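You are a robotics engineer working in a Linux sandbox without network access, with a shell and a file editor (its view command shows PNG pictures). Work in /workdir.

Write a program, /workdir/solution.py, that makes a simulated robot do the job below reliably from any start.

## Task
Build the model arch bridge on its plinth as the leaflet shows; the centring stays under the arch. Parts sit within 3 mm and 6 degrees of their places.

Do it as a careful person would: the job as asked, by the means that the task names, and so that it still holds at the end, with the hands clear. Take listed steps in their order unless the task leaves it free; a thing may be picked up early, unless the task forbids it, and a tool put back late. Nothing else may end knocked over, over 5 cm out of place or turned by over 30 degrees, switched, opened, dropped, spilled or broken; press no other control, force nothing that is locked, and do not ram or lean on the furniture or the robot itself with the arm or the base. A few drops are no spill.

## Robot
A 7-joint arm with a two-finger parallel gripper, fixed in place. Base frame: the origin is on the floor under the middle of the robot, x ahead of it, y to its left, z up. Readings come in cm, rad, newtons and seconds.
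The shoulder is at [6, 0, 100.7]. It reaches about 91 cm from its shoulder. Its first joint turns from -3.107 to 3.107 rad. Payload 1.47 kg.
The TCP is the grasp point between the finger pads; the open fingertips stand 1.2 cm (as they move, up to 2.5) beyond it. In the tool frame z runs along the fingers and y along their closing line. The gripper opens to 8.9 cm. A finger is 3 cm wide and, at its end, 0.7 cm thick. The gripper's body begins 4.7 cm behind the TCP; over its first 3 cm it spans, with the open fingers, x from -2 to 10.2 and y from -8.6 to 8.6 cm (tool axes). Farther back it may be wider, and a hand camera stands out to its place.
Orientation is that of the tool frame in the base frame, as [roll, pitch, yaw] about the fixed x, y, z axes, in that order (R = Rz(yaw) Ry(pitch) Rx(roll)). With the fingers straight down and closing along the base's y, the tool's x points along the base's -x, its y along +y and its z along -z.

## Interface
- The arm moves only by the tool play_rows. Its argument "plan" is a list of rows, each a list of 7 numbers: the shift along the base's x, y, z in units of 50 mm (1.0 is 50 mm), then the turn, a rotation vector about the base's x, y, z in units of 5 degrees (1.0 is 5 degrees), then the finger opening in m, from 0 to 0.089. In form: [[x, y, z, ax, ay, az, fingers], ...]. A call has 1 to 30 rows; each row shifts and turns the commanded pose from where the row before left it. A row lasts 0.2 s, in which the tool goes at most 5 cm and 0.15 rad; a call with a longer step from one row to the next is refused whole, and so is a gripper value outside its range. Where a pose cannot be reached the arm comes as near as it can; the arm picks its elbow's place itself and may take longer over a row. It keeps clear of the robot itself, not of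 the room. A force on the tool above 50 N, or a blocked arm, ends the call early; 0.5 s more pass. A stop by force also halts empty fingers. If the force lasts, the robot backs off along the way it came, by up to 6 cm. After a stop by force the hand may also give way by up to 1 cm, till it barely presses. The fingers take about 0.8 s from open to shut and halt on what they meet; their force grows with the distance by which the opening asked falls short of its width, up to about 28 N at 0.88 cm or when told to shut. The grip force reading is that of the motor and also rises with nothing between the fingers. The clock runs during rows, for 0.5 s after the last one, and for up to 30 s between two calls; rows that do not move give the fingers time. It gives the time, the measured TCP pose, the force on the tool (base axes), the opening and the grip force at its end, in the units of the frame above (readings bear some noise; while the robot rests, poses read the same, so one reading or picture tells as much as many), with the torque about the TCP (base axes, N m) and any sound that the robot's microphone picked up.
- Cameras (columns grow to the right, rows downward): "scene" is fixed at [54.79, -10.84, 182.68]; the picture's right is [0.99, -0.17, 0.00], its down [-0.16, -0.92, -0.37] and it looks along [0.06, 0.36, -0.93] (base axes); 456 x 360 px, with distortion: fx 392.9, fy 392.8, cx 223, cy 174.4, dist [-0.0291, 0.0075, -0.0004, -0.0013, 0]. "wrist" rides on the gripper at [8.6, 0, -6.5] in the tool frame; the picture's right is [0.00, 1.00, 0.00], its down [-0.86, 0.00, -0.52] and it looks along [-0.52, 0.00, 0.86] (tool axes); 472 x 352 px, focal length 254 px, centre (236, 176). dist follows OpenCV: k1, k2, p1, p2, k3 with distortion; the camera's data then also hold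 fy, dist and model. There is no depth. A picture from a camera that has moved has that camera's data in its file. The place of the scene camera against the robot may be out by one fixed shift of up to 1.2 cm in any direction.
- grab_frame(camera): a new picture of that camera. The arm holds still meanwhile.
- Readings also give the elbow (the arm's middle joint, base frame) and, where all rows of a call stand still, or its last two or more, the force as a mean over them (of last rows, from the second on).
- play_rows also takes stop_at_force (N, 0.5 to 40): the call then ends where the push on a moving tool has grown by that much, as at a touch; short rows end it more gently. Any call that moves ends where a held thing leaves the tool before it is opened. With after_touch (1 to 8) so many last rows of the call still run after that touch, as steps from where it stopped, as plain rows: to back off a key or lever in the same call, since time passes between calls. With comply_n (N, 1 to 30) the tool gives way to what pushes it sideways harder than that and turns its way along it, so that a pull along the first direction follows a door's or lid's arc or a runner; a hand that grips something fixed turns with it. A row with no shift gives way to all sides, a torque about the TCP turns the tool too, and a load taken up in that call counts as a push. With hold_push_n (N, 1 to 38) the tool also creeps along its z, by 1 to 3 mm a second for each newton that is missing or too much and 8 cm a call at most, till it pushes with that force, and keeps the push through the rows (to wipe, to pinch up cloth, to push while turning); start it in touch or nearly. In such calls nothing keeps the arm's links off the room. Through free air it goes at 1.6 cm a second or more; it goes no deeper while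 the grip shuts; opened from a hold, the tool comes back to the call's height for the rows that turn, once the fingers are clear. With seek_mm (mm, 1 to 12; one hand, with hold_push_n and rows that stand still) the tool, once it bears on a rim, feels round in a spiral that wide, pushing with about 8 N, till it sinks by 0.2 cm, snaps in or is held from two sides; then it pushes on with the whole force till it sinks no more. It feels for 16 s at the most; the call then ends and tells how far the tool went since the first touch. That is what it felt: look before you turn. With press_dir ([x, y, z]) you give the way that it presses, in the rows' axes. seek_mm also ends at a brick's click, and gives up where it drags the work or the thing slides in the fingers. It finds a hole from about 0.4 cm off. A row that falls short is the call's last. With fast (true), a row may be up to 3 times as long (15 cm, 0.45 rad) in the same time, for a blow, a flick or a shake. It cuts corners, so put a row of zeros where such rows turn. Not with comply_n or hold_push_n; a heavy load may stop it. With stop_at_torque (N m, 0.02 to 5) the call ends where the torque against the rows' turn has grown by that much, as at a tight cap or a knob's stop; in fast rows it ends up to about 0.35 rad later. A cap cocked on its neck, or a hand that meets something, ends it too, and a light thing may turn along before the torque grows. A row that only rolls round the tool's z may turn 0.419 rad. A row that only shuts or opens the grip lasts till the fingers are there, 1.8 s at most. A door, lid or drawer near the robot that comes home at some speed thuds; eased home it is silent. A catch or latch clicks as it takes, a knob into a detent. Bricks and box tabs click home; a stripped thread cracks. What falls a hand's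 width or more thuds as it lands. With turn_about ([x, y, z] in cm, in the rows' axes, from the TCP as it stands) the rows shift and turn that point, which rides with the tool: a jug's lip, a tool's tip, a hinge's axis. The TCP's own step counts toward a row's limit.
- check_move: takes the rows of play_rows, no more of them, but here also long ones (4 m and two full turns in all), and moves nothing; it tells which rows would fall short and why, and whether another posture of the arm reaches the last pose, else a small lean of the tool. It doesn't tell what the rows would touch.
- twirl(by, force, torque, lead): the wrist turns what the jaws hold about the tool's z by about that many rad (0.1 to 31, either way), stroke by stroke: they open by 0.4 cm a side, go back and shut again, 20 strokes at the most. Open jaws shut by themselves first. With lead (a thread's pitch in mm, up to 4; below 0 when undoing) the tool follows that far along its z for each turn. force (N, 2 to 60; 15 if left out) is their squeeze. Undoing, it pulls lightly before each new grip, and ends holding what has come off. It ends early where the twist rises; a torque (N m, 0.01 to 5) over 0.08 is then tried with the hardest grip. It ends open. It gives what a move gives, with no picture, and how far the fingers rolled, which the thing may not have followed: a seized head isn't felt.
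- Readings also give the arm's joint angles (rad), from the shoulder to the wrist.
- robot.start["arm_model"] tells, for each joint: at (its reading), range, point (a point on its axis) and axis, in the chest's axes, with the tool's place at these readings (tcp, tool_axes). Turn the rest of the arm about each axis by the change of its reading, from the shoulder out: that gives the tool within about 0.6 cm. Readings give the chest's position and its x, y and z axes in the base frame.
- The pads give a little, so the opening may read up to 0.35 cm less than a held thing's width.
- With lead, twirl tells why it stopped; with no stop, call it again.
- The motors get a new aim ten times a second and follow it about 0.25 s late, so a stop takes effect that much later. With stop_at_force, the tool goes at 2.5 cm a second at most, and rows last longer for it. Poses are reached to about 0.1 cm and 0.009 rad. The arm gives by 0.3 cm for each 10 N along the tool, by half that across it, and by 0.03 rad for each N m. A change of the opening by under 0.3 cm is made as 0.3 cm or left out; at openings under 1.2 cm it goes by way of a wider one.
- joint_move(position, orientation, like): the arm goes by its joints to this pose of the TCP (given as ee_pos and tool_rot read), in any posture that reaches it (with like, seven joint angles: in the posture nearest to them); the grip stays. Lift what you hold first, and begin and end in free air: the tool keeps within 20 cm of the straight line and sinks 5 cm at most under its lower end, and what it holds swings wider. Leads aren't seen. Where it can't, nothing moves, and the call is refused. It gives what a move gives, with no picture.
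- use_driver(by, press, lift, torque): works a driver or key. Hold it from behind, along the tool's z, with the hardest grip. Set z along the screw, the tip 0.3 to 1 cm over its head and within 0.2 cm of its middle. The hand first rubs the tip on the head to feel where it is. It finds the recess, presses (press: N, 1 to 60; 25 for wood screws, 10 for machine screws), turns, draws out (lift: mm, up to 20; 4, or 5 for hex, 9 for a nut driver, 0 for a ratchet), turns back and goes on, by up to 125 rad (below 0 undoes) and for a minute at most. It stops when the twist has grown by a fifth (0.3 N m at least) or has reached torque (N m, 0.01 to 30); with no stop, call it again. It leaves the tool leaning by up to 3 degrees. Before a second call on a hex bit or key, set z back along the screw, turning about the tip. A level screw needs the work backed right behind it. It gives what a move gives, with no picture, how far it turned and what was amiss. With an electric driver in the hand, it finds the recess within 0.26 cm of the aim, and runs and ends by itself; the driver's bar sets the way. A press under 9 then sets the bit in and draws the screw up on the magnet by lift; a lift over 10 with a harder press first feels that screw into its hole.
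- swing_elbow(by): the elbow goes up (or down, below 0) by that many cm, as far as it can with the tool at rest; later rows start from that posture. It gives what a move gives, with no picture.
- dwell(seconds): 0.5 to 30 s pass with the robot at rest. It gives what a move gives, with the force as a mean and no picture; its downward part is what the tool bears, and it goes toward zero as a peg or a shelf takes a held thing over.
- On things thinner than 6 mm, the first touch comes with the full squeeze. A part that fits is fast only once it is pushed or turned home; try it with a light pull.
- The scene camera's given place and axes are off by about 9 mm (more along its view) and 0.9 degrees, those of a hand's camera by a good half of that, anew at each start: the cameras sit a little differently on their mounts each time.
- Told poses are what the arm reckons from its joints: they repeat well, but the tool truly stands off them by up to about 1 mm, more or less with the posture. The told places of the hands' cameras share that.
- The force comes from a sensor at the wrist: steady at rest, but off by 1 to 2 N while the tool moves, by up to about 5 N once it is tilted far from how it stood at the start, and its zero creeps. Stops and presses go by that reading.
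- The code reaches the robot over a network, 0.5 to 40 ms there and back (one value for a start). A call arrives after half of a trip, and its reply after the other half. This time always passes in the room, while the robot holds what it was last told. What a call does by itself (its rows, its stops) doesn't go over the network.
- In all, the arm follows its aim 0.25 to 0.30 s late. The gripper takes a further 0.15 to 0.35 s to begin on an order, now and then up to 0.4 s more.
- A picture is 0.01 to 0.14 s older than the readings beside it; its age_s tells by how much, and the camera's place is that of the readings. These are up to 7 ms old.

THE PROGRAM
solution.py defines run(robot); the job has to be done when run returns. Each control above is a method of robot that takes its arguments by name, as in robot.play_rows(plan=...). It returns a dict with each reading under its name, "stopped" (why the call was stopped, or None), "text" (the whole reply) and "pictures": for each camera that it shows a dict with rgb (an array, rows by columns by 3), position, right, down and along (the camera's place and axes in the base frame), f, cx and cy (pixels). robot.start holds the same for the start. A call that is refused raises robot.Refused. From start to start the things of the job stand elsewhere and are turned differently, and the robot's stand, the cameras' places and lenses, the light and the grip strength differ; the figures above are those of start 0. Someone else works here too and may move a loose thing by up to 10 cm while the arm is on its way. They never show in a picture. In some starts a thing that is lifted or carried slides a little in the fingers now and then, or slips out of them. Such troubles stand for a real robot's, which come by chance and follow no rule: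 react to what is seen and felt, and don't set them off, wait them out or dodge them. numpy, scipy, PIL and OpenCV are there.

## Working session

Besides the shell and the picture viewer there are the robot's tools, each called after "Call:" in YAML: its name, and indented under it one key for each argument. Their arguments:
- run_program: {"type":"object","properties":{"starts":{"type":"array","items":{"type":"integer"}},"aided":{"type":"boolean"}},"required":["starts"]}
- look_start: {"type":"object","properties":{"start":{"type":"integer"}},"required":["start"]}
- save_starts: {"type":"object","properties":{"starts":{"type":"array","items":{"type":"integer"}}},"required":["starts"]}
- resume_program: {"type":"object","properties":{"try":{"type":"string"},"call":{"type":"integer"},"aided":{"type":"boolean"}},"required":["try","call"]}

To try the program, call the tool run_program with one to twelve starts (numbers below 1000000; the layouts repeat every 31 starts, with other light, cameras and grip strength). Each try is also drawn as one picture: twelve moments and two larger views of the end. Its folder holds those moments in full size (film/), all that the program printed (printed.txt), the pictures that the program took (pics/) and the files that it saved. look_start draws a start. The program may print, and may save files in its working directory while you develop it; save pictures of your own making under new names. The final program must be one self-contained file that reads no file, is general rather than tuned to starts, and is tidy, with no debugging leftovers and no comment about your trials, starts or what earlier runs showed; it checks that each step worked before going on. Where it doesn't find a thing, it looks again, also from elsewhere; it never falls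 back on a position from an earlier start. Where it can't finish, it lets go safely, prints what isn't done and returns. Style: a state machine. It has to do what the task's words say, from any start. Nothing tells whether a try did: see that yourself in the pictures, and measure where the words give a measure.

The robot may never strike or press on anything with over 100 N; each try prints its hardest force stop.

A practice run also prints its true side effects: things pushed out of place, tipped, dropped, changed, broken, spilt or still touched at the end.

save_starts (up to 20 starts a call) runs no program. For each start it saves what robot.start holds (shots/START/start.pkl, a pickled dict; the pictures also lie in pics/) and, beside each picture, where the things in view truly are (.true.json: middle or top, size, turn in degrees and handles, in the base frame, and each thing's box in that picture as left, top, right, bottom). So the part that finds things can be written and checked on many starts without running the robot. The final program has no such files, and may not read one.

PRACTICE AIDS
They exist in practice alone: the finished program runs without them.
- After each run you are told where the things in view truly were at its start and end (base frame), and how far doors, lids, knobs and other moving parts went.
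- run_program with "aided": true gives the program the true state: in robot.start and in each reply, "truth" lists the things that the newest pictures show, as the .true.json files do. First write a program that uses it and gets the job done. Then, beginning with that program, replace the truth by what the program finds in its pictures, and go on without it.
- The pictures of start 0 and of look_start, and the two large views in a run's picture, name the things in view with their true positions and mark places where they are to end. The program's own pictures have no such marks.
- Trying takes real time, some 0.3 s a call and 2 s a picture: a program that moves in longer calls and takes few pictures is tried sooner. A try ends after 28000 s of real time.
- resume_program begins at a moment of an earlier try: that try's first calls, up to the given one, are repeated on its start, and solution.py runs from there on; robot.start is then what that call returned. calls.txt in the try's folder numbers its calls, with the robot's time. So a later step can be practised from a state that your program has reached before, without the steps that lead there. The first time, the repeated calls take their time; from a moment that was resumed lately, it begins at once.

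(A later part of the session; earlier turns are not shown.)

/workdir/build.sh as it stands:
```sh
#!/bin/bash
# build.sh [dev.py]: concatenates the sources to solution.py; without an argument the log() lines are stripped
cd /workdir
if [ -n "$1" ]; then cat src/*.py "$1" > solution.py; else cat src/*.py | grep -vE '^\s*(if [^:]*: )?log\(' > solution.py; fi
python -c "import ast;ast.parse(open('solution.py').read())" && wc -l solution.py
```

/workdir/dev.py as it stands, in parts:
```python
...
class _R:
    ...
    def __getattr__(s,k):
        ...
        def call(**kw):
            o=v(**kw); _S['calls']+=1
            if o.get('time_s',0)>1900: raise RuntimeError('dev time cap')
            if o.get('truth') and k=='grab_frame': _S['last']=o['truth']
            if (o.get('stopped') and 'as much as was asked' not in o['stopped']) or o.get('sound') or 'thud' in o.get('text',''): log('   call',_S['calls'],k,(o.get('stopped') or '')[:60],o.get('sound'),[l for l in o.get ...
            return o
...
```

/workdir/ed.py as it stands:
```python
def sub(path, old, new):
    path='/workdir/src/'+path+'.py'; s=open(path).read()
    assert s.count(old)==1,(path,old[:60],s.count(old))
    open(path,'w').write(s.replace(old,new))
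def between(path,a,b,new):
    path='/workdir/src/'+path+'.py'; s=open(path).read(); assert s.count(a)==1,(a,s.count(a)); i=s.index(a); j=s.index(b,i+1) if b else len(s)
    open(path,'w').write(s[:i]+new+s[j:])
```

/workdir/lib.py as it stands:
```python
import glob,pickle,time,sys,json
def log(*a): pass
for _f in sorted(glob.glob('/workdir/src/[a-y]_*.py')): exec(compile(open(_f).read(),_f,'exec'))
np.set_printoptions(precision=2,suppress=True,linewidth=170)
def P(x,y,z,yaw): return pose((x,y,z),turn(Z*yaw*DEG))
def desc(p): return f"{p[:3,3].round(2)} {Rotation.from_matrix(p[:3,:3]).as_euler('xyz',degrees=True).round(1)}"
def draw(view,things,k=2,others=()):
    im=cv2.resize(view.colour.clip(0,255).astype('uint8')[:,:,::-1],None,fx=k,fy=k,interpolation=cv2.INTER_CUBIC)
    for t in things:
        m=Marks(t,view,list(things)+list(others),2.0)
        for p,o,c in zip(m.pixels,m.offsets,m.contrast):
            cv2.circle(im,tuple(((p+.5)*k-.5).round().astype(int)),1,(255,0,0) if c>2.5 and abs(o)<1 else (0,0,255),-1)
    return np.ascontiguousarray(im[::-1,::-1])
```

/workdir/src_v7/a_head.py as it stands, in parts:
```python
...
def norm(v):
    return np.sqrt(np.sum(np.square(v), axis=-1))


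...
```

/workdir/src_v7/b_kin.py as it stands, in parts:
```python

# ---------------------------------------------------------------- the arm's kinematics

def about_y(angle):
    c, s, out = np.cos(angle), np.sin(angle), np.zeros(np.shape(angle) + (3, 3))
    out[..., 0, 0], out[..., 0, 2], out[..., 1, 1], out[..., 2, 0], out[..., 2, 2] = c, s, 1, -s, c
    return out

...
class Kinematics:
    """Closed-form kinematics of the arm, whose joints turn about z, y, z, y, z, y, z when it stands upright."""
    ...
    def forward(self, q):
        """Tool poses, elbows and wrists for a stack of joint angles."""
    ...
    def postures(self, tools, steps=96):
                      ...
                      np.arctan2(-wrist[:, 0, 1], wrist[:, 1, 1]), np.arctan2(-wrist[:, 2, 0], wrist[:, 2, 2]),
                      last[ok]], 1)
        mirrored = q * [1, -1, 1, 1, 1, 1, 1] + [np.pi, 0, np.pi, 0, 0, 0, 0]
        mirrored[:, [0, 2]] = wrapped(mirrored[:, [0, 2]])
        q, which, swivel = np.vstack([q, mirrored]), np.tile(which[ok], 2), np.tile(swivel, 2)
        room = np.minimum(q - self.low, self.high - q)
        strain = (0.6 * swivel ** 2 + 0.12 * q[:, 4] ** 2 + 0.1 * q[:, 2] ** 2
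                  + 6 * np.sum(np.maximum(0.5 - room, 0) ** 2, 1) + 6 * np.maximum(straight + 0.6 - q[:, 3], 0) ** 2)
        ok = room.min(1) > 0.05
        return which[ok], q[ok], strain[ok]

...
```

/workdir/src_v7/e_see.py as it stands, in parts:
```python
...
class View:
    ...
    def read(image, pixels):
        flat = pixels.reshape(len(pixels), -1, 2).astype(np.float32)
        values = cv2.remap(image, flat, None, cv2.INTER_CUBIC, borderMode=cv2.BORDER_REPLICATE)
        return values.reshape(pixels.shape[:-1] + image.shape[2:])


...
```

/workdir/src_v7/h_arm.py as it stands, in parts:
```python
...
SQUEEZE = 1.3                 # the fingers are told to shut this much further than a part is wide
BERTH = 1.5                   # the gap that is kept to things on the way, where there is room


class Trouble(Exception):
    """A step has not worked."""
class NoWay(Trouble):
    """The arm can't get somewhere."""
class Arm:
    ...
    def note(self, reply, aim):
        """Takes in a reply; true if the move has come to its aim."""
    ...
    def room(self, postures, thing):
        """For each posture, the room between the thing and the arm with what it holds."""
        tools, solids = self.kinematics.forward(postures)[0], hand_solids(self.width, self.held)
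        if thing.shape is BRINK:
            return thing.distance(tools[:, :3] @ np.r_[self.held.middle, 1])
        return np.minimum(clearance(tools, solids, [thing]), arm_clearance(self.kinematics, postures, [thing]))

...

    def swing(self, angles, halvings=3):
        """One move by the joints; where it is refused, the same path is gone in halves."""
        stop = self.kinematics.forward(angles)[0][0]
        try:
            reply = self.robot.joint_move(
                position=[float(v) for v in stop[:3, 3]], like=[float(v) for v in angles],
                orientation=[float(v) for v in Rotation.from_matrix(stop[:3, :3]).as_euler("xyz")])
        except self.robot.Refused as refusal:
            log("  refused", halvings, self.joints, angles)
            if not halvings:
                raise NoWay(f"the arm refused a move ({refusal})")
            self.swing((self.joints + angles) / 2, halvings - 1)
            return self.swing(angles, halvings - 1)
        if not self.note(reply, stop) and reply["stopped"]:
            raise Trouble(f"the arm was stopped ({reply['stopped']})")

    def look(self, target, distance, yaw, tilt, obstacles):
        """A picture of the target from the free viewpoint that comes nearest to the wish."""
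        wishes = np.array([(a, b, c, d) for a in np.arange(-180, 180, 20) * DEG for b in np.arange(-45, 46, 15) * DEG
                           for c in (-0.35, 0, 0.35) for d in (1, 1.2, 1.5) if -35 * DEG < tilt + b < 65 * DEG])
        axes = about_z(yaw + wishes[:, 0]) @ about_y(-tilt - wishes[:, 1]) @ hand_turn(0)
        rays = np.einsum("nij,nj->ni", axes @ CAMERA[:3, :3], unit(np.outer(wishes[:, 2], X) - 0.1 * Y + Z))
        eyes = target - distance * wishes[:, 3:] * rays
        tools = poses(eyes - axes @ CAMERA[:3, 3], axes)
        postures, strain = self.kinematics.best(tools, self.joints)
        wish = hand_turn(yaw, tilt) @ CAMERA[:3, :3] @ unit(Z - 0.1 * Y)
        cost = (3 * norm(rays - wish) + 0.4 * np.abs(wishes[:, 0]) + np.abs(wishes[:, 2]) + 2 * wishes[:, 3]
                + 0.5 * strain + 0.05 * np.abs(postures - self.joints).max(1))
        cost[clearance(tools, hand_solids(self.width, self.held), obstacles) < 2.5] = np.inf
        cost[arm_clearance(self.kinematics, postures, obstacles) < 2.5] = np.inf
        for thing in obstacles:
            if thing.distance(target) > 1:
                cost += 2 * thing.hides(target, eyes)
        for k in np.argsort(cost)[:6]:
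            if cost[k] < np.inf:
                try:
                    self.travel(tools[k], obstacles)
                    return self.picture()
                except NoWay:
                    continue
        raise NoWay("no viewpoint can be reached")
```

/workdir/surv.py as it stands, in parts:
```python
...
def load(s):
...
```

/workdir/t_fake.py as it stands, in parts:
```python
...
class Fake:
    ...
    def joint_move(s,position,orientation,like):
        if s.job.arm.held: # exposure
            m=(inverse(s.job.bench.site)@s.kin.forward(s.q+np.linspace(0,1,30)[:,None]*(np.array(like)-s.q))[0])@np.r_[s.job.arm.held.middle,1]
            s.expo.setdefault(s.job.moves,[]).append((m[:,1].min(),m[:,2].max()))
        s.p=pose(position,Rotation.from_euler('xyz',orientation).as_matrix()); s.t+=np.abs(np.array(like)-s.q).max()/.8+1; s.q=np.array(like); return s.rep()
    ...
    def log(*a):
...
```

View /workdir/v/a.png

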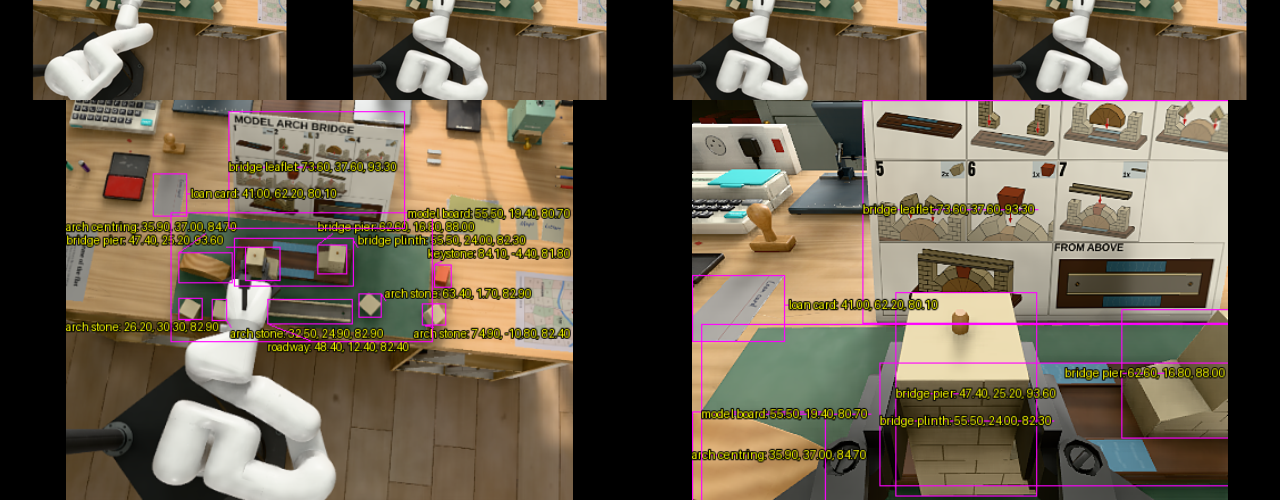

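```bash
cd /workdir && cat ed.py && sed -n 1,88p src/a_head.py && cat t_fake.py
```

```text
def sub(path, old, new):
    path='/workdir/src/'+path+'.py'; s=open(path).read()
    assert s.count(old)==1,(path,old[:60],s.count(old))
    open(path,'w').write(s.replace(old,new))
def between(path,a,b,new):
    path='/workdir/src/'+path+'.py'; s=open(path).read(); assert s.count(a)==1,(a,s.count(a)); i=s.index(a); j=s.index(b,i+1) if b else len(s)
    open(path,'w').write(s[:i]+new+s[j:])
"""Builds the model arch bridge on its plinth.

Lengths are in cm and angles in rad; a pose is a 4 x 4 matrix.  The "site" frame lies on the board under
the middle of the plinth as first found, with x along the bridge, y towards the leaflet and z up.
"""
import functools
import itertools

import cv2
import numpy as np
from scipy.linalg import block_diag
from scipy.optimize import linear_sum_assignment
from scipy.sparse.csgraph import dijkstra
from scipy.spatial import ConvexHull
from scipy.spatial.transform import Rotation

DEG = np.pi / 180
X, Y, Z = np.eye(3)


# ---------------------------------------------------------------- poses

def turn(vector):
    """Rotation matrix of a rotation vector (or of a stack of them)."""
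    return Rotation.from_rotvec(vector).as_matrix()


def turn_vector(matrix):
    return Rotation.from_matrix(matrix).as_rotvec()


def pose(place=(0, 0, 0), rotation=np.eye(3)):
    out = np.eye(4)
    out[:3, :3], out[:3, 3] = rotation, place
    return out


def inverse(p):
    return pose(-p[:3, :3].T @ p[:3, 3], p[:3, :3].T)


def apply(p, points):
    return np.asarray(points) @ p[:3, :3].T + p[:3, 3]


def shifted(p, shift):
    """The pose (or each of a stack) shifted in the base frame."""
    out = np.array(p)
    out[..., :3, 3] += shift
    return out


def nudged(p, step):
    """The pose shifted by step[:3] and turned about its own origin by step[3:]."""
    return pose(p[:3, 3] + step[:3], turn(step[3:]) @ p[:3, :3])


def difference(a, b):
    """The step that nudges pose a to pose b."""
    return np.r_[b[:3, 3] - a[:3, 3], turn_vector(b[:3, :3] @ a[:3, :3].T)]


def norm(v):
    return np.sqrt(np.sum(np.square(v), axis=-1))


def unit(v):
    return v / np.maximum(norm(v), 1e-12)[..., None]


def wrapped(angle):
    return (angle + np.pi) % (2 * np.pi) - np.pi


def within(value, bounds):
    return (value > bounds[0]) & (value < bounds[1])


def poses(places, rotations):
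    """A stack of poses."""
    out = np.tile(np.eye(4), (len(rotations), 1, 1))
    out[:, :3, :3], out[:, :3, 3] = rotations, places
    return out


def hand_turn(yaw, tilt=0.0):
    """Tool axes with the camera on the side `yaw`; a positive tilt swings the fingers towards that side."""
    return turn(Z * yaw) @ turn(-Y * tilt) @ np.diag([1.0, -1.0, -1.0])
# t_fake.py <layout files or survey starts...> : runs the state machine on a kinematic fake with perfect perception
import lib,os
from lib import *
NAMES={s.name:s for s in KIT}
VERB='-v' in sys.argv
def layouts():
    return {int(f.split('/')[-1][:-4]):f for f in glob.glob('/workdir/lay/*.pkl')}
class Fake:
    class Refused(Exception): pass
    def __init__(s,start):
        s.start=dict(start,pictures={'scene':None}); s.kin=Kinematics(start); s.q=np.array(start['joint angles']); s.w=8.9; s.t=0; s.n=0
        s.p=s.kin.forward(s.q)[0][0]; s.jump=0; s.expo={}
    def rep(s,stopped=None):
        s.n+=1
        return dict(stopped=stopped,time_s=s.t,ee_pos=s.p[:3,3].copy(),tool_rot=Rotation.from_matrix(s.p[:3,:3]).as_euler('xyz'),ft_force=[0,0,0],moment=[0,0,0],grip_width=s.w,grip_force=0,**{'joint angles':s.q.copy()})
    def dwell(s,seconds): s.t+=seconds; return s.rep()
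    def grab_frame(s,camera):
        c=s.p@CAMERA
        return dict(pictures={camera:dict(rgb=np.zeros((352,472,3),np.uint8),position=c[:3,3],right=c[:3,0],down=c[:3,1],along=c[:3,2],f=254,cx=236,cy=176)})
    def joint_move(s,position,orientation,like):
        if s.job.arm.held: # exposure
            m=(inverse(s.job.bench.site)@s.kin.forward(s.q+np.linspace(0,1,30)[:,None]*(np.array(like)-s.q))[0])@np.r_[s.job.arm.held.middle,1]
            s.expo.setdefault(s.job.moves,[]).append((m[:,1].min(),m[:,2].max()))
        s.p=pose(position,Rotation.from_euler('xyz',orientation).as_matrix()); s.t+=np.abs(np.array(like)-s.q).max()/.8+1; s.q=np.array(like); return s.rep()
    def play_rows(s,plan,stop_at_force=None):
        j=s.job
        for r in plan:
            p=nudged(s.p,np.r_[np.array(r[:3])*5,np.array(r[3:6])*5*DEG]); s.t+=.2
            if j.arm.held and stop_at_force and r[2]<0 and j.seat is not None and norm((p-j.seat)[:2,3])<1.5 and p[2,3]<j.seat[2,3] and r[2]>-0.06: return s.rep('touch')
            q,st=s.kin.best(p,s.q,3.0)
            if st[0]==np.inf: print('   FAKE unreachable row'); return s.rep('unreachable')
            if np.abs(q[0]-s.q).max()>1: print('   FAKE posture jump',s.q,q[0])
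            s.p,s.q=p,q[0]
            s.w=r[6]*100
            if j.move and s.w<j.move.grip.widths[0]-.5: s.w=j.move.grip.widths[0]
        return s.rep()
def trial(d):
    f=Fake(d['start']); job=f.job=Job(f); b=job.bench; out=[]
    def find_site(p,side): b.site=b.plinth.at=d['site']; return [b.look(*w) for w in PLINTH_VIEWS]
    def find_missing(*a):
        if not b.parts: b.parts=[Thing(NAMES[n],a) for n,a in d['parts']]
    def measure_held(view,turning=None):
        if turning is not None: job.arm.held.at=turning
    b.find_site,b.find_missing,b.measure_held=find_site,find_missing,measure_held
    b.update=b.steady=b.follow_plinth=lambda *a,**k:None; b.refit=lambda part,*a,**k:(part,1.0)
    def log(*a):
        if a[0]=='MOVE':
            m=a[1]; c=lambda at:apply(inverse(b.site)@at,m.part.shape.middle).round(0).astype(int).tolist()
            tl=lambda t:int(np.arccos(-t[2,2])/DEG)
            out.append(f"{m.part.shape.name[-5:]}{c(m.part.at)}>{m.slot.name if m.slot else str(c(m.target))+str((inverse(b.site)@m.target)[2,:3].round(1))} k{m.grip.kinds[0]} t{tl(m.part.at@m.tool)}/{tl(m.target@m.grip.tools[0])}{' ASKEW%d'%(norm(difference(m.tool,m.grip.tools[0])[3:])/DEG) if m.askew else ''}")
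            if VERB: print('  ',out[-1],flush=True)
        elif a[0]=='  route':
            job.legs+=max(a[1]-1,0)
            if a[3]<1.5 and a[1]: print('   lesser route',a,job.moves)
        elif a[0]=='  carry': print('   c%.1f+%.1f+%.1f'%a[1:],end='')
        elif VERB and a[0] in('table','best spot'): print('  ',*a)
    lib.log=log; job.legs=0; job.run()
    print('   y/z',' '.join('%.0f/%.0f'%(min(a for a,b in v),max(b for a,b in v)) for v in f.expo.values()))
    print('   moves',job.moves-1,'troubles',job.troubles,'time %.0f'%f.t,'legs',job.legs,'|',' ; '.join(o for o in out if '>[' in o or 't_drop' in sys.argv[0]))
if __name__=='__main__':
    L=layouts()
    for s in [int(a) for a in sys.argv[1:] if a[0]!='-'] or sorted(L):
        print('layout',s,flush=True); t=time.time(); trial(pickle.load(open(L[s],'rb'))); print('   cpu %.0f'%(time.time()-t),flush=True)
```

```bash
cd /workdir && python - <<'EOF'
from ed import *
between('h_arm','    def swing(self, angles, halvings=3):','    def look(self','''    def swing(self, angles):
        """Goes along the straight path by the joints in short strides, as over long ones the arm may stray from it."""
        for stop in np.linspace(self.joints, angles, int(np.abs(angles - self.joints).max() / STRIDE) + 2)[1:]:
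            self.stride(stop)

    def stride(self, angles, halvings=2):
        """One move by the joints; where it is refused, the same path is gone in halves."""
        stop = self.kinematics.forward(angles)[0][0]
        log("  JM0", self.joints, angles)
        try:
            reply = self.robot.joint_move(
                position=[float(v) for v in stop[:3, 3]], like=[float(v) for v in angles],
                orientation=[float(v) for v in Rotation.from_matrix(stop[:3, :3]).as_euler("xyz")])
        except self.robot.Refused as refusal:
            log("  refused", halvings, self.joints, angles)
            if not halvings:
                raise NoWay(f"the arm refused a move ({refusal})")
            self.stride((self.joints + angles) / 2, halvings - 1)
            return self.stride(angles, halvings - 1)
        if not self.note(reply, stop) and reply["stopped"]:
            raise Trouble(f"the arm was stopped ({reply['stopped']})")
        log("  JM1", self.joints - angles)
        if np.abs(self.joints - angles).max() > 3 * STRIDE:
            raise NoWay("the arm has taken another posture")

''')
sub('h_arm','BERTH = 1.5                   # the gap that is kept to things on the way, where there is room\n','BERTH = 1.5                   # the gap that is kept to things on the way, where there is room\nSTRIDE = 0.3                  # the most that a joint turns in one move\n')
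sub('b_kin','''# ---------------------------------------------------------------- the arm's kinematics

''','''# ---------------------------------------------------------------- the arm's kinematics

MAST, MAST_BERTH = (-12.0, 20.0), 13.5     # the robot's own mast, and how near the elbow may come to it


''')
sub('b_kin','''        ok = room.min(1) > 0.05
''','''        elbows = np.tile(self.shoulder + upper @ self.upper, (2, 1))
        ok = (room.min(1) > 0.05) & (norm(elbows[:, :2] - MAST) > MAST_BERTH)
''')
s=open('dev.py').read()
s=s.replace("def log(*a):\n","_J=open('jm.txt','w')\ndef log(*a):\n    if a[0].startswith('  JM'):\n        _J.write((f\"\\n{_S.get('calls')} {int(_S['job'].arm.held is not None)} \" if a[0][-1]=='0' else ' ')+' '.join(f'{v:.3f}' for x in a[1:] for v in x)); _J.flush(); return\n")
s=s.replace("o.get('time_s',0)>1900","o.get('time_s',0)>3000")
open('dev.py','w').write(s)
EOF
ls lay | tr '\n' ' '; nproc; for g in "0 1 2 3 4 5" "6 7 8 9 10 11" "12 13 14 15 16" "17 18 19 20 21" "22 23 24 25 26" "27 28 29 30"; do (OMP_NUM_THREADS=1 timeout 560 python t_fake.py $g > "v/fake_${g%% *}.txt" 2>&1 &) ; done; sleep 500; cat v/fake_{0,6,12,17,22,27}.txt | grep -E "layout|moves|FAKE|rror|Not|way" | cut -c1-150 | paste -sd' ' | sed 's/layout/\nlayout/g'
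```

```text
0.pkl 1.pkl 10.pkl 11.pkl 12.pkl 13.pkl 14.pkl 15.pkl 16.pkl 17.pkl 18.pkl 19.pkl 2.pkl 20.pkl 21.pkl 22.pkl 23.pkl 24.pkl 25.pkl 26.pkl 27.pkl 28.pkl 29.pkl 3.pkl 30.pkl 4.pkl 5.pkl 6.pkl 7.pkl 8.pkl 9.pkl 2

layout 0    moves 10 troubles 0 time 717 legs 24 | pier[37, 7, 5]>[-24, 5, 5][ 0. -0.  1.] k25 t53/69 ASKEW14 
layout 1 
layout 6 
layout 12    moves 9 troubles 0 time 632 legs 17 |  
layout 13    moves 9 troubles 0 time 628 legs 18 |  
layout 14 
layout 17    moves 9 troubles 0 time 673 legs 21 |  
layout 18    moves 9 troubles 0 time 664 legs 21 |  
layout 19 
layout 22    moves 9 troubles 0 time 617 legs 22 |  
layout 23    moves 9 troubles 0 time 648 legs 19 |  
layout 24 
layout 27    moves 9 troubles 0 time 664 legs 18 |  
layout 28    moves 9 troubles 0 time 657 legs 21 |  
layout 29
```

```bash
cd /workdir && sleep 60; pkill -f t_fake.py; ./build.sh dev.py
```

```text
2143 solution.py
```

Call:
run_program:
  starts: [500005,500021,600021,600031,600005,600003,600024,600006,600010,600013,600016,600019]
  aided: true

```text
start 500005: the program ran to its end; ended at 1014 s after 699 calls; force stops 0; side effects: none; picture: runs/027_start500005/film.png
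truly, at the start (base frame, cm): bridge pier middle [44.8, 40.5, 86.8], turned 76.0 degrees; bridge pier middle [91.8, 15.3, 82.2], turned 123.0 degrees; arch centring middle [35.9, 37.0, 84.7], turned 124.0 degrees; arch stone middle [26.2, 30.3, 82.9], turned 24.0 degrees; arch stone middle [32.5, 24.9, 82.9], turned -50.0 degrees; arch stone middle [63.4, 1.7, 82.9], turned 7.0 degrees; arch stone middle [74.9, -10.8, 82.4], turned -95.0 degrees; keystone middle [84.1, -4.4, 81.8], turned -59.0 degrees; roadway middle [48.4, 12.4, 82.4], turned -44.0 degrees
truly, at the end (base frame, cm): bridge pier middle [64.6, 14.3, 88.0], turned -45.0 degrees; bridge pier middle [50.5, 28.5, 88.0], turned 135.0 degrees; arch centring middle [57.6, 21.4, 85.9], turned 135.0 degrees; arch stone middle [53.1, 26.0, 87.5], turned -45.0 degrees; arch stone middle [62.1, 16.8, 87.6], turned -45.0 degrees; arch stone middle [55.1, 23.9, 89.6], turned -45.0 degrees; arch stone middle [60.1, 18.9, 89.7], turned -45.0 degrees; keystone middle [57.6, 21.4, 90.6], turned 135.0 degrees; roadway middle [57.5, 21.5, 93.4], turned 135.0 degrees; model board middle [55.5, 19.4, 80.7], turned -45.0 degrees; bridge plinth middle [57.5, 21.4, 82.3], turned -45.0 degrees; bridge leaflet middle [73.6, 37.6, 93.3], turned -45.0 degrees
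truly, parts that move: label printer print key slides from 0 (shut) to 3 (open) mm: -0 at the start, -0 to -0 on the way, -0 at the end
The bridge stands.

start 500021: the program ran to its end; ended at 795 s after 594 calls; force stops 0; side effects: none; picture: runs/027_start500021/film.png
truly, at the start (base frame, cm): bridge pier middle [40.3, 60.7, 86.8], turned 14.0 degrees; bridge pier middle [78.5, 22.6, 86.8], turned 92.0 degrees; arch centring middle [37.8, 50.6, 84.7], turned -42.0 degrees; arch stone middle [26.5, 43.9, 82.9], turned 48.0 degrees; arch stone middle [36.4, 40.8, 82.9], turned 86.0 degrees; arch stone middle [76.2, 10.3, 82.9], turned -175.0 degrees; arch stone middle [65.1, 10.8, 82.9], turned -44.0 degrees; keystone middle [67.7, 2.9, 83.1], turned -142.0 degrees; roadway middle [48.4, 26.5, 82.4], turned -44.0 degrees
truly, at the end (base frame, cm): bridge pier middle [64.8, 28.7, 88.0], turned -45.0 degrees; bridge pier middle [50.5, 42.8, 88.0], turned 135.0 degrees; arch centring middle [57.7, 35.8, 85.9], turned 135.0 degrees; arch stone middle [60.3, 33.3, 89.7], turned -45.0 degrees; arch stone middle [53.1, 40.4, 87.5], turned -45.0 degrees; arch stone middle [62.3, 31.2, 87.5], turned 135.0 degrees; arch stone middle [55.2, 38.4, 89.6], turned -45.0 degrees; keystone middle [57.7, 35.8, 90.6], turned -45.0 degrees; roadway middle [57.7, 35.8, 93.4], turned -45.0 degrees; model board middle [55.5, 33.6, 80.7], turned -45.0 degrees; bridge plinth middle [57.7, 35.8, 82.3], turned -45.0 degrees; bridge leaflet middle [73.9, 52.1, 93.3], turned -48.0 degrees
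truly, parts that move: label printer print key slides from 0 (shut) to 3 (open) mm: -0 at the start, -0 to -0 on the way, -0 at the end
The bridge stands.

start 600021: the program ran to its end; ended at 1269 s after 928 calls; force stops 0; side effects: none; picture: runs/027_start600021/film.png
truly, at the start (base frame, cm): bridge pier middle [42.6, 59.7, 86.8], turned -158.0 degrees; bridge pier middle [84.5, 35.5, 82.2], turned -11.0 degrees; arch centring middle [34.3, 54.1, 84.7], turned -42.0 degrees; arch stone middle [26.0, 53.3, 82.9], turned -121.0 degrees; arch stone middle [33.3, 45.9, 82.9], turned -121.0 degrees; arch stone middle [72.9, 24.7, 82.9], turned -131.0 degrees; arch stone middle [62.2, 14.8, 82.9], turned 144.0 degrees; keystone middle [71.6, 14.3, 83.1], turned -11.0 degrees; roadway middle [44.9, 30.1, 82.4], turned -44.0 degrees
truly, at the end (base frame, cm): bridge pier middle [61.2, 32.0, 88.0], turned -46.0 degrees; bridge pier middle [47.1, 46.4, 88.0], turned 134.0 degrees; arch centring middle [54.2, 39.2, 85.9], turned 134.0 degrees; arch stone middle [49.7, 43.8, 87.5], turned 134.0 degrees; arch stone middle [56.7, 36.7, 89.7], turned -46.0 degrees; arch stone middle [58.7, 34.6, 87.5], turned 134.0 degrees; arch stone middle [51.7, 41.7, 89.6], turned 134.0 degrees; keystone middle [54.2, 39.2, 90.6], turned -46.0 degrees; roadway middle [54.1, 39.2, 93.4], turned 135.0 degrees; model board middle [52.0, 37.1, 80.7], turned -45.0 degrees; bridge plinth middle [54.1, 39.2, 82.3], turned -46.0 degrees; bridge leaflet middle [69.6, 54.8, 93.3], turned -45.0 degrees
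line_up: the arm was stopped (the held thing left the tool; the commanded pose is now the measured one)
line_up: the arm was stopped (the held thing left the tool; the commanded pose is now the measured one)
The bridge stands.

start 600031: the program ran to its end; ended at 1271 s after 982 calls; force stops 0; side effects: none; picture: runs/027_start600031/film.png
truly, at the start (base frame, cm): bridge pier middle [35.1, 53.7, 86.8], turned -130.0 degrees; bridge pier middle [80.7, 25.4, 82.2], turned -7.0 degrees; arch centring middle [27.2, 47.0, 84.7], turned -42.0 degrees; arch stone middle [19.8, 40.9, 82.9], turned 60.0 degrees; arch stone middle [23.6, 33.9, 82.9], turned 65.0 degrees; arch stone middle [56.4, 13.2, 82.9], turned 26.0 degrees; arch stone middle [63.9, 3.3, 82.9], turned -102.0 degrees; keystone middle [67.9, 14.3, 83.1], turned 156.0 degrees; roadway middle [37.8, 23.0, 82.4], turned -44.0 degrees; bridge plinth middle [47.0, 32.2, 82.3], turned -45.0 degrees; model board middle [44.9, 30.1, 80.7], turned -45.0 degrees; bridge leaflet middle [62.6, 47.7, 93.3], turned -45.0 degrees
truly, at the end (base frame, cm): bridge pier middle [40.0, 39.3, 88.0], turned 135.0 degrees; bridge pier middle [54.1, 25.1, 88.0], turned -45.0 degrees; arch centring middle [46.9, 32.2, 85.9], turned 135.0 degrees; arch stone middle [42.5, 36.8, 87.5], turned -45.0 degrees; arch stone middle [49.4, 29.6, 89.6], turned 135.0 degrees; arch stone middle [51.5, 27.6, 87.5], turned -45.0 degrees; arch stone middle [44.4, 34.7, 89.7], turned 135.0 degrees; keystone middle [47.0, 32.2, 90.6], turned -45.0 degrees; roadway middle [47.1, 32.2, 93.4], turned -46.0 degrees; model board middle [44.9, 30.1, 80.7], turned -45.0 degrees; bridge plinth middle [47.0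, 32.2, 82.3], turned -45.0 degrees; bridge leaflet middle [62.6, 47.7, 93.3], turned -45.0 degrees
truly, parts that move: label printer print key slides from 0 (shut) to 3 (open) mm: -0 at the start, -0 to -0 on the way, -0 at the end
line_up: the arm was stopped (the held thing left the tool; the commanded pose is now the measured one)
line_up: the arm was stopped (the held thing left the tool; the commanded pose is now the measured one)
take: the roadway doesn't come up
The bridge stands.

start 600005: the program ran to its end; ended at 1122 s after 844 calls; force stops 0; side effects: none; picture: runs/027_start600005/film.png
truly, at the start (base frame, cm): bridge pier middle [49.1, 52.0, 86.8], turned 135.0 degrees; bridge pier middle [95.7, 7.9, 86.2], turned 149.0 degrees; arch centring middle [42.9, 44.5, 84.7], turned 125.0 degrees; arch stone middle [33.4, 37.1, 82.9], turned 38.0 degrees; arch stone middle [41.4, 34.3, 82.9], turned -48.0 degrees; arch stone middle [67.7, 3.5, 82.9], turned 69.0 degrees; arch stone middle [76.0, 8.0, 82.9], turned 126.0 degrees; keystone middle [84.4, 5.0, 83.1], turned 133.0 degrees; roadway middle [55.5, 19.4, 82.4], turned -44.0 degrees
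truly, at the end (base frame, cm): bridge pier middle [71.9, 21.6, 88.0], turned -45.0 degrees; bridge pier middle [57.7, 35.9, 88.0], turned 135.0 degrees; arch centring middle [64.9, 28.7, 85.9], turned -45.0 degrees; arch stone middle [67.3, 26.2, 89.7], turned 135.0 degrees; arch stone middle [69.4, 24.1, 87.6], turned -45.0 degrees; arch stone middle [60.3, 33.3, 87.5], turned 135.0 degrees; arch stone middle [62.4, 31.3, 89.6], turned -45.0 degrees; keystone middle [64.8, 28.8, 90.6], turned 135.0 degrees; roadway middle [64.9, 28.7, 93.4], turned 135.0 degrees; model board middle [62.6, 26.5, 80.7], turned -45.0 degrees; bridge plinth middle [64.8, 28.7, 82.3], turned -45.0 degrees; bridge leaflet middle [80.2, 44.2, 93.3], turned -45.0 degrees
truly, parts that move: label printer print key slides from 0 (shut) to 3 (open) mm: -0 at the start, -0 to -0 on the way, -0 at the end
approach: a part is no longer where it was
The bridge stands.

start 600003: the program ran to its end; ended at 1037 s after 755 calls; force stops 0; side effects: none; picture: runs/027_start600003/film.png
truly, at the start (base frame, cm): bridge pier middle [53.8, 44.9, 86.8], turned 134.0 degrees; bridge pier middle [95.8, 12.6, 85.3], turned 161.0 degrees; arch centring middle [41.4, 40.0, 84.7], turned -42.0 degrees; arch stone middle [30.5, 36.8, 82.9], turned 114.0 degrees; arch stone middle [44.2, 45.9, 82.9], turned 140.0 degrees; arch stone middle [80.3, -2.3, 82.9], turned -32.0 degrees; arch stone middle [74.5, -11.6, 82.4], turned -129.0 degrees; keystone middle [69.9, 4.4, 83.1], turned -49.0 degrees; roadway middle [52.0, 15.9, 82.4], turned -44.0 degrees
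truly, at the end (base frame, cm): bridge pier middle [68.4, 18.2, 88.0], turned -45.0 degrees; bridge pier middle [54.2, 32.4, 88.0], turned 135.0 degrees; arch centring middle [61.3, 25.2, 85.9], turned -45.0 degrees; arch stone middle [65.9, 20.7, 87.6], turned 135.0 degrees; arch stone middle [63.9, 22.8, 89.7], turned -45.0 degrees; arch stone middle [56.8, 29.9, 87.5], turned 135.0 degrees; arch stone middle [58.8, 27.8, 89.6], turned -45.0 degrees; keystone middle [61.3, 25.3, 90.6], turned 135.0 degrees; roadway middle [61.2, 25.3, 93.4], turned 135.0 degrees; model board middle [59.0, 23.0, 80.7], turned -45.0 degrees; bridge plinth middle [61.4, 25.3, 82.3], turned -45.0 degrees; bridge leaflet middle [76.7, 40.6, 93.3], turned -45.0 degrees
truly, parts that move: label printer print key slides from 0 (shut) to 3 (open) mm: -0 at the start, -0 to -0 on the way, -0 at the end
The bridge stands.

start 600024: the program ran to its end; ended at 1355 s after 1039 calls; force stops 0; side effects: none; picture: runs/027_start600024/film.png
truly, at the start (base frame, cm): bridge pier middle [48.5, 63.0, 82.2], turned -70.0 degrees; bridge pier middle [77.6, 15.5, 86.8], turned 51.0 degrees; arch centring middle [43.6, 43.4, 84.7], turned -136.0 degrees; arch stone middle [28.3, 40.3, 82.9], turned -51.0 degrees; arch stone middle [33.9, 36.3, 82.9], turned -79.0 degrees; arch stone middle [62.2, 8.2, 82.9], turned 34.0 degrees; arch stone middle [68.2, -2.3, 82.9], turned 146.0 degrees; keystone middle [73.8, 4.9, 83.1], turned -61.0 degrees; roadway middle [48.4, 19.4, 82.4], turned -44.0 degrees; bridge plinth middle [57.6, 28.6, 82.3], turned -45.0 degrees; model board middle [55.5, 26.5, 80.7], turned -45.0 degrees
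truly, at the end (base frame, cm): bridge pier middle [64.6, 21.5, 88.0], turned -45.0 degrees; bridge pier middle [50.4, 35.6, 88.0], turned 135.0 degrees; arch centring middle [57.6, 28.6, 85.9], turned -45.0 degrees; arch stone middle [62.1, 24.0, 87.6], turned -45.0 degrees; arch stone middle [53.0, 33.1, 87.5], turned 135.0 degrees; arch stone middle [55.1, 31.1, 89.6], turned -45.0 degrees; arch stone middle [60.1, 26.1, 89.7], turned -45.0 degrees; keystone middle [57.6, 28.5, 90.6], turned 135.0 degrees; roadway middle [57.5, 28.6, 93.4], turned -45.0 degrees; model board middle [55.5, 26.5, 80.7], turned -45.0 degrees; bridge plinth middle [57.5, 28.5, 82.3], turned -45.0 degrees; bridge leaflet middle [73.2, 44.2, 93.3], turned -45.0 degrees
truly, parts that move: label printer print key slides from 0 (shut) to 3 (open) mm: -0 at the start, -0 to -0 on the way, -0 at the end; label printer delete key slides from 0 (shut) to 3 (open) mm: -0 at the start, -0 to -0 on the way, -0 at the end; label printer z key slides from 0 (shut) to 3 (open) mm: -0 at the start, -0 to -0 on the way, -0 at the end
approach: the fingers don't get to the pier
approach: a part is no longer where it was
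The bridge stands.

start 600006: the program ran to its end; ended at 865 s after 657 calls; force stops 0; side effects: none; picture: runs/027_start600006/film.png
truly, at the start (base frame, cm): bridge pier middle [68.3, 19.9, 86.8], turned -90.0 degrees; bridge pier middle [68.4, -26.8, 86.8], turned -70.0 degrees; arch centring middle [58.0, 25.1, 84.7], turned -101.0 degrees; arch stone middle [45.5, 28.0, 82.9], turned -17.0 degrees; arch stone middle [50.2, 17.3, 82.9], turned -12.0 degrees; arch stone middle [55.8, -33.9, 82.9], turned 0.0 degrees; arch stone middle [62.1, -35.9, 82.3], turned 178.0 degrees; keystone middle [57.5, -21.2, 83.1], turned -74.0 degrees; roadway middle [48.0, -0.5, 82.4], turned -89.0 degrees
truly, at the end (base frame, cm): bridge pier middle [61.0, -10.6, 88.0], turned -90.0 degrees; bridge pier middle [61.0, 9.5, 88.0], turned 90.0 degrees; arch centring middle [61.0, -0.5, 85.9], turned 90.0 degrees; arch stone middle [61.0, -7.0, 87.5], turned -90.0 degrees; arch stone middle [61.1, 6.0, 87.5], turned 90.0 degrees; arch stone middle [61.1, -4.1, 89.6], turned -90.0 degrees; arch stone middle [61.1, 3.1, 89.7], turned -90.0 degrees; keystone middle [61.1, -0.6, 90.6], turned 90.0 degrees; roadway middle [61.0, -0.5, 93.4], turned 90.0 degrees; model board middle [58.0, -0.5, 80.7], turned -90.0 degrees; bridge plinth middle [61.0, -0.5, 82.3], turned -90.0 degrees; bridge leaflet middle [83.0, -0.5, 93.3], turned -90.0 degrees
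truly, parts that move: label printer print key slides from 0 (shut) to 3 (open) mm: -0 at the start, -0 to -0 on the way, -0 at the end
The bridge stands.

start 600010: the program ran to its end; ended at 1005 s after 753 calls; force stops 0; side effects: none; picture: runs/027_start600010/film.png
truly, at the start (base frame, cm): bridge pier middle [40.4, 46.1, 86.8], turned -110.0 degrees; bridge pier middle [86.5, 9.4, 86.8], turned -71.0 degrees; arch centring middle [34.6, 38.4, 84.7], turned 142.0 degrees; arch stone middle [29.3, 33.7, 82.9], turned 139.0 degrees; arch stone middle [34.6, 25.1, 82.9], turned -95.0 degrees; arch stone middle [62.8, -4.2, 82.9], turned 62.0 degrees; arch stone middle [77.1, -13.0, 81.8], turned -55.0 degrees; keystone middle [69.6, 3.8, 83.1], turned -15.0 degrees; roadway middle [48.4, 12.4, 82.4], turned -44.0 degrees
truly, at the end (base frame, cm): bridge pier middle [50.6, 28.7, 88.0], turned 134.0 degrees; bridge pier middle [64.6, 14.4, 88.0], turned -46.0 degrees; arch centring middle [57.6, 21.6, 85.9], turned -46.0 degrees; arch stone middle [55.1, 24.1, 89.7], turned -46.0 degrees; arch stone middle [62.1, 16.9, 87.5], turned -46.0 degrees; arch stone middle [60.1, 19.1, 89.6], turned 134.0 degrees; arch stone middle [53.1, 26.2, 87.5], turned 134.0 degrees; keystone middle [57.6, 21.5, 90.6], turned -46.0 degrees; roadway middle [57.6, 21.6, 93.4], turned -46.0 degrees; model board middle [55.5, 19.4, 80.7], turned -45.0 degrees; bridge plinth middle [57.6, 21.5, 82.3], turned -46.0 degrees; bridge leaflet middle [73.2, 37.1, 93.3], turned -45.0 degrees
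truly, parts that move: label printer print key slides from 0 (shut) to 3 (open) mm: -0 at the start, -0 to -0 on the way, -0 at the end
line_up: the arm was stopped (the held thing left the tool; the commanded pose is now the measured one)
line_up: the arm was stopped (the held thing left the tool; the commanded pose is now the measured one)
The bridge stands.

start 600013: the program ran to its end; ended at 804 s after 600 calls; force stops 0; side effects: none; picture: runs/027_start600013/film.png
truly, at the start (base frame, cm): bridge pier middle [41.2, 55.4, 86.8], turned -35.0 degrees; bridge pier middle [85.8, 9.6, 86.8], turned 31.0 degrees; arch centring middle [37.8, 43.5, 84.7], turned -42.0 degrees; arch stone middle [28.3, 40.3, 82.9], turned -51.0 degrees; arch stone middle [35.9, 31.7, 82.9], turned 56.0 degrees; arch stone middle [77.2, 5.9, 82.9], turned 111.0 degrees; arch stone middle [71.8, -4.9, 82.9], turned -55.0 degrees; keystone middle [70.9, 13.0, 83.1], turned -68.0 degrees; roadway middle [48.4, 19.4, 82.4], turned -44.0 degrees
truly, at the end (base frame, cm): bridge pier middle [64.6, 21.4, 88.0], turned -46.0 degrees; bridge pier middle [50.5, 35.7, 88.0], turned 134.0 degrees; arch centring middle [57.6, 28.6, 85.9], turned -46.0 degrees; arch stone middle [53.0, 33.2, 87.5], turned 134.0 degrees; arch stone middle [55.1, 31.1, 89.6], turned 134.0 degrees; arch stone middle [62.2, 24.0, 87.5], turned 134.0 degrees; arch stone middle [60.1, 26.0, 89.7], turned 134.0 degrees; keystone middle [57.6, 28.7, 90.6], turned 135.0 degrees; roadway middle [57.6, 28.6, 93.4], turned -45.0 degrees; bridge plinth middle [57.6, 28.6, 82.3], turned -46.0 degrees; model board middle [55.5, 26.5, 80.7], turned -45.0 degrees; bridge leaflet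 middle [73.2, 44.2, 93.3], turned -45.0 degrees
truly, parts that move: label printer print key slides from 0 (shut) to 3 (open) mm: -0 at the start, -0 to -0 on the way, -0 at the end
The bridge stands.

start 600016: the program ran to its end; ended at 845 s after 707 calls; force stops 0; side effects: arch stone on the floor; picture: runs/027_start600016/film.png
truly, at the start (base frame, cm): bridge pier middle [46.3, 41.8, 86.8], turned -8.0 degrees; bridge pier middle [78.9, 7.9, 86.8], turned 124.0 degrees; arch centring middle [37.8, 36.4, 84.7], turned -42.0 degrees; arch stone middle [28.3, 33.2, 82.9], turned -51.0 degrees; arch stone middle [31.7, 27.5, 82.9], turned -137.0 degrees; arch stone middle [78.4, -2.8, 82.9], turned 149.0 degrees; arch stone middle [72.9, -7.6, 82.9], turned -71.0 degrees; keystone middle [67.1, -3.0, 83.1], turned -112.0 degrees; roadway middle [48.4, 12.4, 82.4], turned -44.0 degrees
truly, at the end (base frame, cm): bridge pier middle [64.7, 14.4, 88.0], turned -45.0 degrees; bridge pier middle [50.5, 28.6, 88.0], turned 135.0 degrees; arch centring middle [33.4, 26.7, 84.7], turned 6.0 degrees; arch stone middle [28.2, 33.3, 82.9], turned -53.0 degrees; arch stone middle [78.4, -2.8, 82.9], turned 149.0 degrees; arch stone middle [72.9, -7.6, 82.9], turned -71.0 degrees; keystone middle [67.1, -3.0, 83.1], turned -112.0 degrees; roadway middle [48.4, 12.4, 82.4], turned -44.0 degrees; bridge plinth middle [57.6, 21.5, 82.3], turned -45.0 degrees; model board middle [55.5, 19.4, 80.7], turned -45.0 degrees; bridge leaflet middle [73.2, 37.1, 93.3], turned -45.0 degrees
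truly, parts that move: label printer print key slides from 0 (shut) to 3 (open) mm: -0 at the start, -0 to -0 on the way, -0 at the end
line_up: the arm was stopped (the held thing left the tool; the commanded pose is now the measured one)
Not found: arch stone
Not done: centring, left lower stone, right lower stone, left upper stone, right upper stone, keystone, roadway

start 600019: the program ran to its end; ended at 853 s after 651 calls; force stops 0; side effects: none; picture: runs/027_start600019/film.png
truly, at the start (base frame, cm): bridge pier middle [45.9, 49.9, 86.8], turned -98.0 degrees; bridge pier middle [79.6, 17.1, 86.8], turned 144.0 degrees; arch centring middle [37.8, 43.5, 84.7], turned -42.0 degrees; arch stone middle [28.3, 40.3, 82.9], turned -51.0 degrees; arch stone middle [36.1, 32.6, 82.9], turned 117.0 degrees; arch stone middle [64.1, 8.1, 82.9], turned 104.0 degrees; arch stone middle [59.4, 3.5, 82.9], turned 48.0 degrees; keystone middle [74.1, 10.2, 83.1], turned 45.0 degrees; roadway middle [48.4, 19.4, 82.4], turned -44.0 degrees; model board middle [55.5, 26.5, 80.7], turned -45.0 degrees; bridge plinth middle [57.6, 28.6, 82.3], turned -45.0 degrees
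truly, at the end (base frame, cm): bridge pier middle [64.8, 21.5, 88.0], turned -45.0 degrees; bridge pier middle [50.6, 35.7, 88.0], turned 135.0 degrees; arch centring middle [57.7, 28.6, 85.9], turned -45.0 degrees; arch stone middle [53.2, 33.2, 87.6], turned 135.0 degrees; arch stone middle [62.2, 24.0, 87.5], turned 135.0 degrees; arch stone middle [55.2, 31.2, 89.7], turned -45.0 degrees; arch stone middle [60.2, 26.1, 89.6], turned 135.0 degrees; keystone middle [57.7, 28.6, 90.6], turned 135.0 degrees; roadway middle [57.8, 28.6, 93.4], turned -45.0 degrees; model board middle [55.5, 26.5, 80.7], turned -45.0 degrees; bridge plinth middle [57.7, 28.6, 82.3], turned -45.0 degrees; bridge leaflet middle [73.4, 44.8, 93.3], turned -46.0 degrees
approach: a part is no longer where it was
The bridge stands.
```

```bash
cd /workdir && cp -r src src_v8 && cat > t_jm.py <<'EOF'
from lib import *
import glob
r=pickle.load(open('runs/023_start500005/rec.pkl','rb')); K=Kinematics(r['start'])
offs=[];ref=0
for f in sorted(glob.glob(f'runs/{sys.argv[1]}_*/jm.txt')):
    for l in open(f):
        v=np.array(l.split(),float)
        if len(v)==16: ref+=1; print(f[5:-7],'no reply',int(v[0]),int(v[1]),v[2:9].round(2),v[9:16].round(2))
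        if len(v)==23:
            o=np.abs(v[16:]).max(); offs.append(o)
            if o>0.3:
                e=K.forward([v[9:16],v[9:16]+v[16:]])[1]; print(f[5:-7],int(v[0]),int(v[1]),v[9:16].round(2),'off',v[16:].round(2),'elbow',norm(e[0]-e[1]).round(1))
offs=np.array(offs); print(len(offs),np.percentile(offs,[50,90,99,100]).round(2))
EOF
python t_jm.py 027 | cut -c1-200; grep -h JUDGE runs/027_*/log.txt | tr '\n' ' '
```

```text
027_start500005 274 1 [ 0.15  0.03  0.22  2.11 -0.02  1.    1.17] off [ 0.41 -0.   -0.41  0.    0.02 -0.   -0.01] elbow 0.3
027_start500005 527 0 [ 1.24 -0.   -0.96  1.89  0.24  1.13  2.02] off [-0.54  0.    0.54 -0.    0.    0.   -0.  ] elbow 0.1
027_start600010 56 0 [ 0.68 -0.01 -0.69  2.11  0.81  1.01 -1.76] off [-0.39  0.    0.39 -0.    0.    0.01 -0.  ] elbow 0.2
027_start600010 no reply 249 1 [ 0.27  0.04  0.58  2.06 -0.03  1.04 -1.6 ] [ 0.38 -0.06  0.41  2.12  0.01  1.09 -1.66]
027_start600010 no reply 428 1 [ 0.6   0.16  0.17  1.88 -0.21  1.52 -0.78] [ 0.46  0.22  0.18  1.75 -0.14  1.54 -1.07]
027_start600016 263 1 [ 0.98  0.01 -0.22  1.89  0.    1.24 -1.1 ] off [-0.44 -0.    0.45  0.   -0.01 -0.    0.  ] elbow 0.1
027_start600016 no reply 266 1 [ 0.49  0.03  0.18  1.84 -0.    1.28 -0.56] [ 0.84  0.04 -0.23  1.81  0.02  1.3  -0.31]
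027_start600021 211 1 [ 0.38 -0.02  0.42  1.93  1.44  0.26 -1.33] off [-0.31 -0.    0.3  -0.   -0.01  0.02  0.01] elbow 0.2
027_start600021 212 1 [ 0.66  0.    0.36  1.99  1.63 -0.03 -1.34] off [-0.47  0.    0.47 -0.    0.02 -0.   -0.02] elbow 0.0
027_start600021 213 1 [ 0.95  0.03  0.31  2.05  1.82 -0.31 -1.36] off [-0.4   0.    0.41  0.01 -0.04 -0.01  0.03] elbow 0.3
027_start600021 no reply 512 1 [-0.44 -0.18  1.57  2.12  0.59  0.46  2.37] [-0.26 -0.03  1.33  2.06  0.4   0.54  2.23]
027_start600021 no reply 693 1 [ 0.92  0.33  0.13  1.88 -0.04  0.96  0.03] [ 0.83  0.3   0.18  1.81 -0.02  1.06 -0.13]
027_start600021 730 0 [ 2.34  0.03 -1.18  1.52 -0.2   1.54 -1.44] off [-0.31 -0.01  0.32 -0.   -0.01  0.    0.01] elbow 0.3
027_start600021 731 0 [ 2.42 -0.02 -1.26  1.58 -0.2   1.5  -1.72] off [-0.42  0.01  0.41  0.    0.02 -0.01 -0.01] elbow 0.3
027_start600024 14 0 [ 0.84  0.05 -0.4   1.29  0.03  1.81  2.15] off [-0.3  -0.    0.31  0.   -0.01  0.    0.01] elbow 0.4
027_start600024 15 0 [ 0.84  0.06 -0.42  1.27  0.03  1.82  2.45] off [-0.31 -0.    0.33 -0.   -0.02  0.    0.02] elbow 0.4
027_start600031 no reply 525 1 [ 0.13  0.38 -0.01  1.75 -0.02  1.02  1.57] [ 0.19  0.31  0.    1.8  -0.04  1.04  1.29]
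027_start600031 no reply 714 1 [ 0.02  0.66  0.29  1.4  -0.19  1.11 -2.38] [ 0.14  0.44  0.23  1.5  -0.12  1.21 -2.25]
027_start600031 928 1 [ 1.14  0.06 -0.41  1.95  0.    1.13 -1.62] off [-0.3  -0.    0.31 -0.   -0.02  0.    0.02] elbow 0.4
027_start600031 929 1 [ 1.39  0.   -0.66  2.01  0.01  1.12 -1.62] off [-0.55 -0.    0.55  0.   -0.   -0.    0.01] elbow 0.1
5250 [0.03 0.08 0.2  0.55]
JUDGE worst 1.8 JUDGE worst 1.5 JUDGE worst 2.1 JUDGE worst 1.5 JUDGE worst 1.5 JUDGE worst 1.6 JUDGE worst 1.8 JUDGE worst 292.5 JUDGE worst 1.1 JUDGE worst 1.6 JUDGE worst 1.5 JUDGE worst 1.5 
```

```bash
cd /workdir && n=$(grep -n TROUBLE runs/027_start600016/log.txt | head -1 | cut -d: -f1); sed -n "$((n-22)),$((n+26))p" runs/027_start600016/log.txt | cut -c1-260
```

```text
  route 1 0 1.500
picture #28 call252 cam[-32.9  -4.3  21.8]
  refit centring 0.982 [ 0.032  0.065  0.038 -0.003 -0.007 -0.001]
  refit arch stone 0.948 [-0.083 -0.028 -0.111  0.001 -0.013 -0.007]
  refit arch stone 0.918 [-0.014 -0.123 -0.122 -0.03  -0.022  0.008]
  refit pier 0.962 [-0.122  0.016  0.045 -0.009 -0.013 -0.006]
  part centring mid[-24.56  -3.53   3.19] rpy[  -0.5    0.4 -177. ] err[-0.04  0.09  0.13] 0.982
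picture #29 call255 cam[-33.   -4.2  14.8]
  refit centring 0.975 [-0.047 -0.037 -0.106 -0.005  0.001 -0.001]
  refit arch stone 0.954 [-0.167 -0.08  -0.203  0.01   0.002 -0.016]
  refit arch stone 0.926 [-0.059 -0.243 -0.207 -0.031 -0.02   0.007]
  part centring mid[-24.57  -3.57   3.08] rpy[  -0.3    0.5 -177. ] err[-0.08  0.07  0.02] 0.975
STATE take 344.900 [real 929 cpu 81 call 256]
  width 4.400 21.600 [-1.  -0.4  0.7]
picture #30 call260 cam[-33.   -4.2  13.7]
  held [0.23, 0.28, 0.27, 0.47, 0.3, 0.08, 0.33, 0.1, 0.21, 0.05, 0.23, 0.14, 0.28, 0.27, 0.68, 0.64, 0.65, 0.66, 0.95] [ 0.063  0.009  2.981 -0.002 -0.001  0.003]
STATE line_up 349.000 [real 940 cpu 82 call 260]
  access [0.023] [6.2]
  carry 0.812 1.000 0.000
  route 5 4 1.500
   call 267 joint_move the held thing left the tool; the commanded pose is now the  None []
  not arrived the held thing left the tool; the commanded pose is now the measured one [-0.02  -0.149 -0.184  0.001 -0.003 -0.001]
TROUBLE the arm was stopped (the held thing left the tool; the commanded pose is now the measured one)
STATE recover 358.700 [real 963 cpu 83 call 267]
   call 268 dwell  None ['heard: thud']
STATE inspect 359.800 [real 966 cpu 83 call 268]
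  route 1 0 1.500
picture #31 call279 cam[ -5.5 -16.6  20.7]
  route 1 0 1.500
picture #32 call283 cam[-9.2 -5.  25.9]
  plinth 349.000 [0.91, 0.89] [ 0.058 -0.115 -0.     0.     0.    -0.006]
  steady [-0.02  -0.016  0.035  0.001  0.    -0.001] 0.901 307.000 [0.94 0.81 0.  ]
  steady [ 0.029 -0.033 -0.012  0.    -0.001  0.001] 0.876 204.000 [0.84 0.93 0.  ]
  refit roadway 0.772 [-0.135 -0.104 -0.214 -0.037 -0.002  0.006]
  refit arch stone 0.762 [-0.021 -0.018  0.076  0.019 -0.017 -0.053]
  refit arch stone 0.096 [-0.121 -0.152  0.159 -0.02  -0.048  0.024]
  refit pier 0.879 [ 0.002 -0.003  0.011 -0.002 -0.001 -0.001]
  route 1 0 1.500
picture #33 call289 cam[-13.   -3.9  34.4]
  route 1 0 1.500
picture #34 call297 cam[-15.7 -17.8  31. ]
  route 1 0 1.500
picture #35 call315 cam[-26.8  -8.6  31. ]
  refit roadway 0.730 [-0.073 -0.025 -0.04  -0.001 -0.005 -0.002]
  refit arch stone 0.769 [-0.059  0.057 -0.045  0.003 -0.001 -0.001]
  refit pier 0.874 [-0.     0.03  -0.013 -0.005 -0.003 -0.004]
  refit pier 0.848 [ 0.019  0.015 -0.04  -0.002 -0.003 -0.003]
rivals centring 219 [0.88, 0.88]
rivals centring 23 [0.88, 0.88, 0.88]
```

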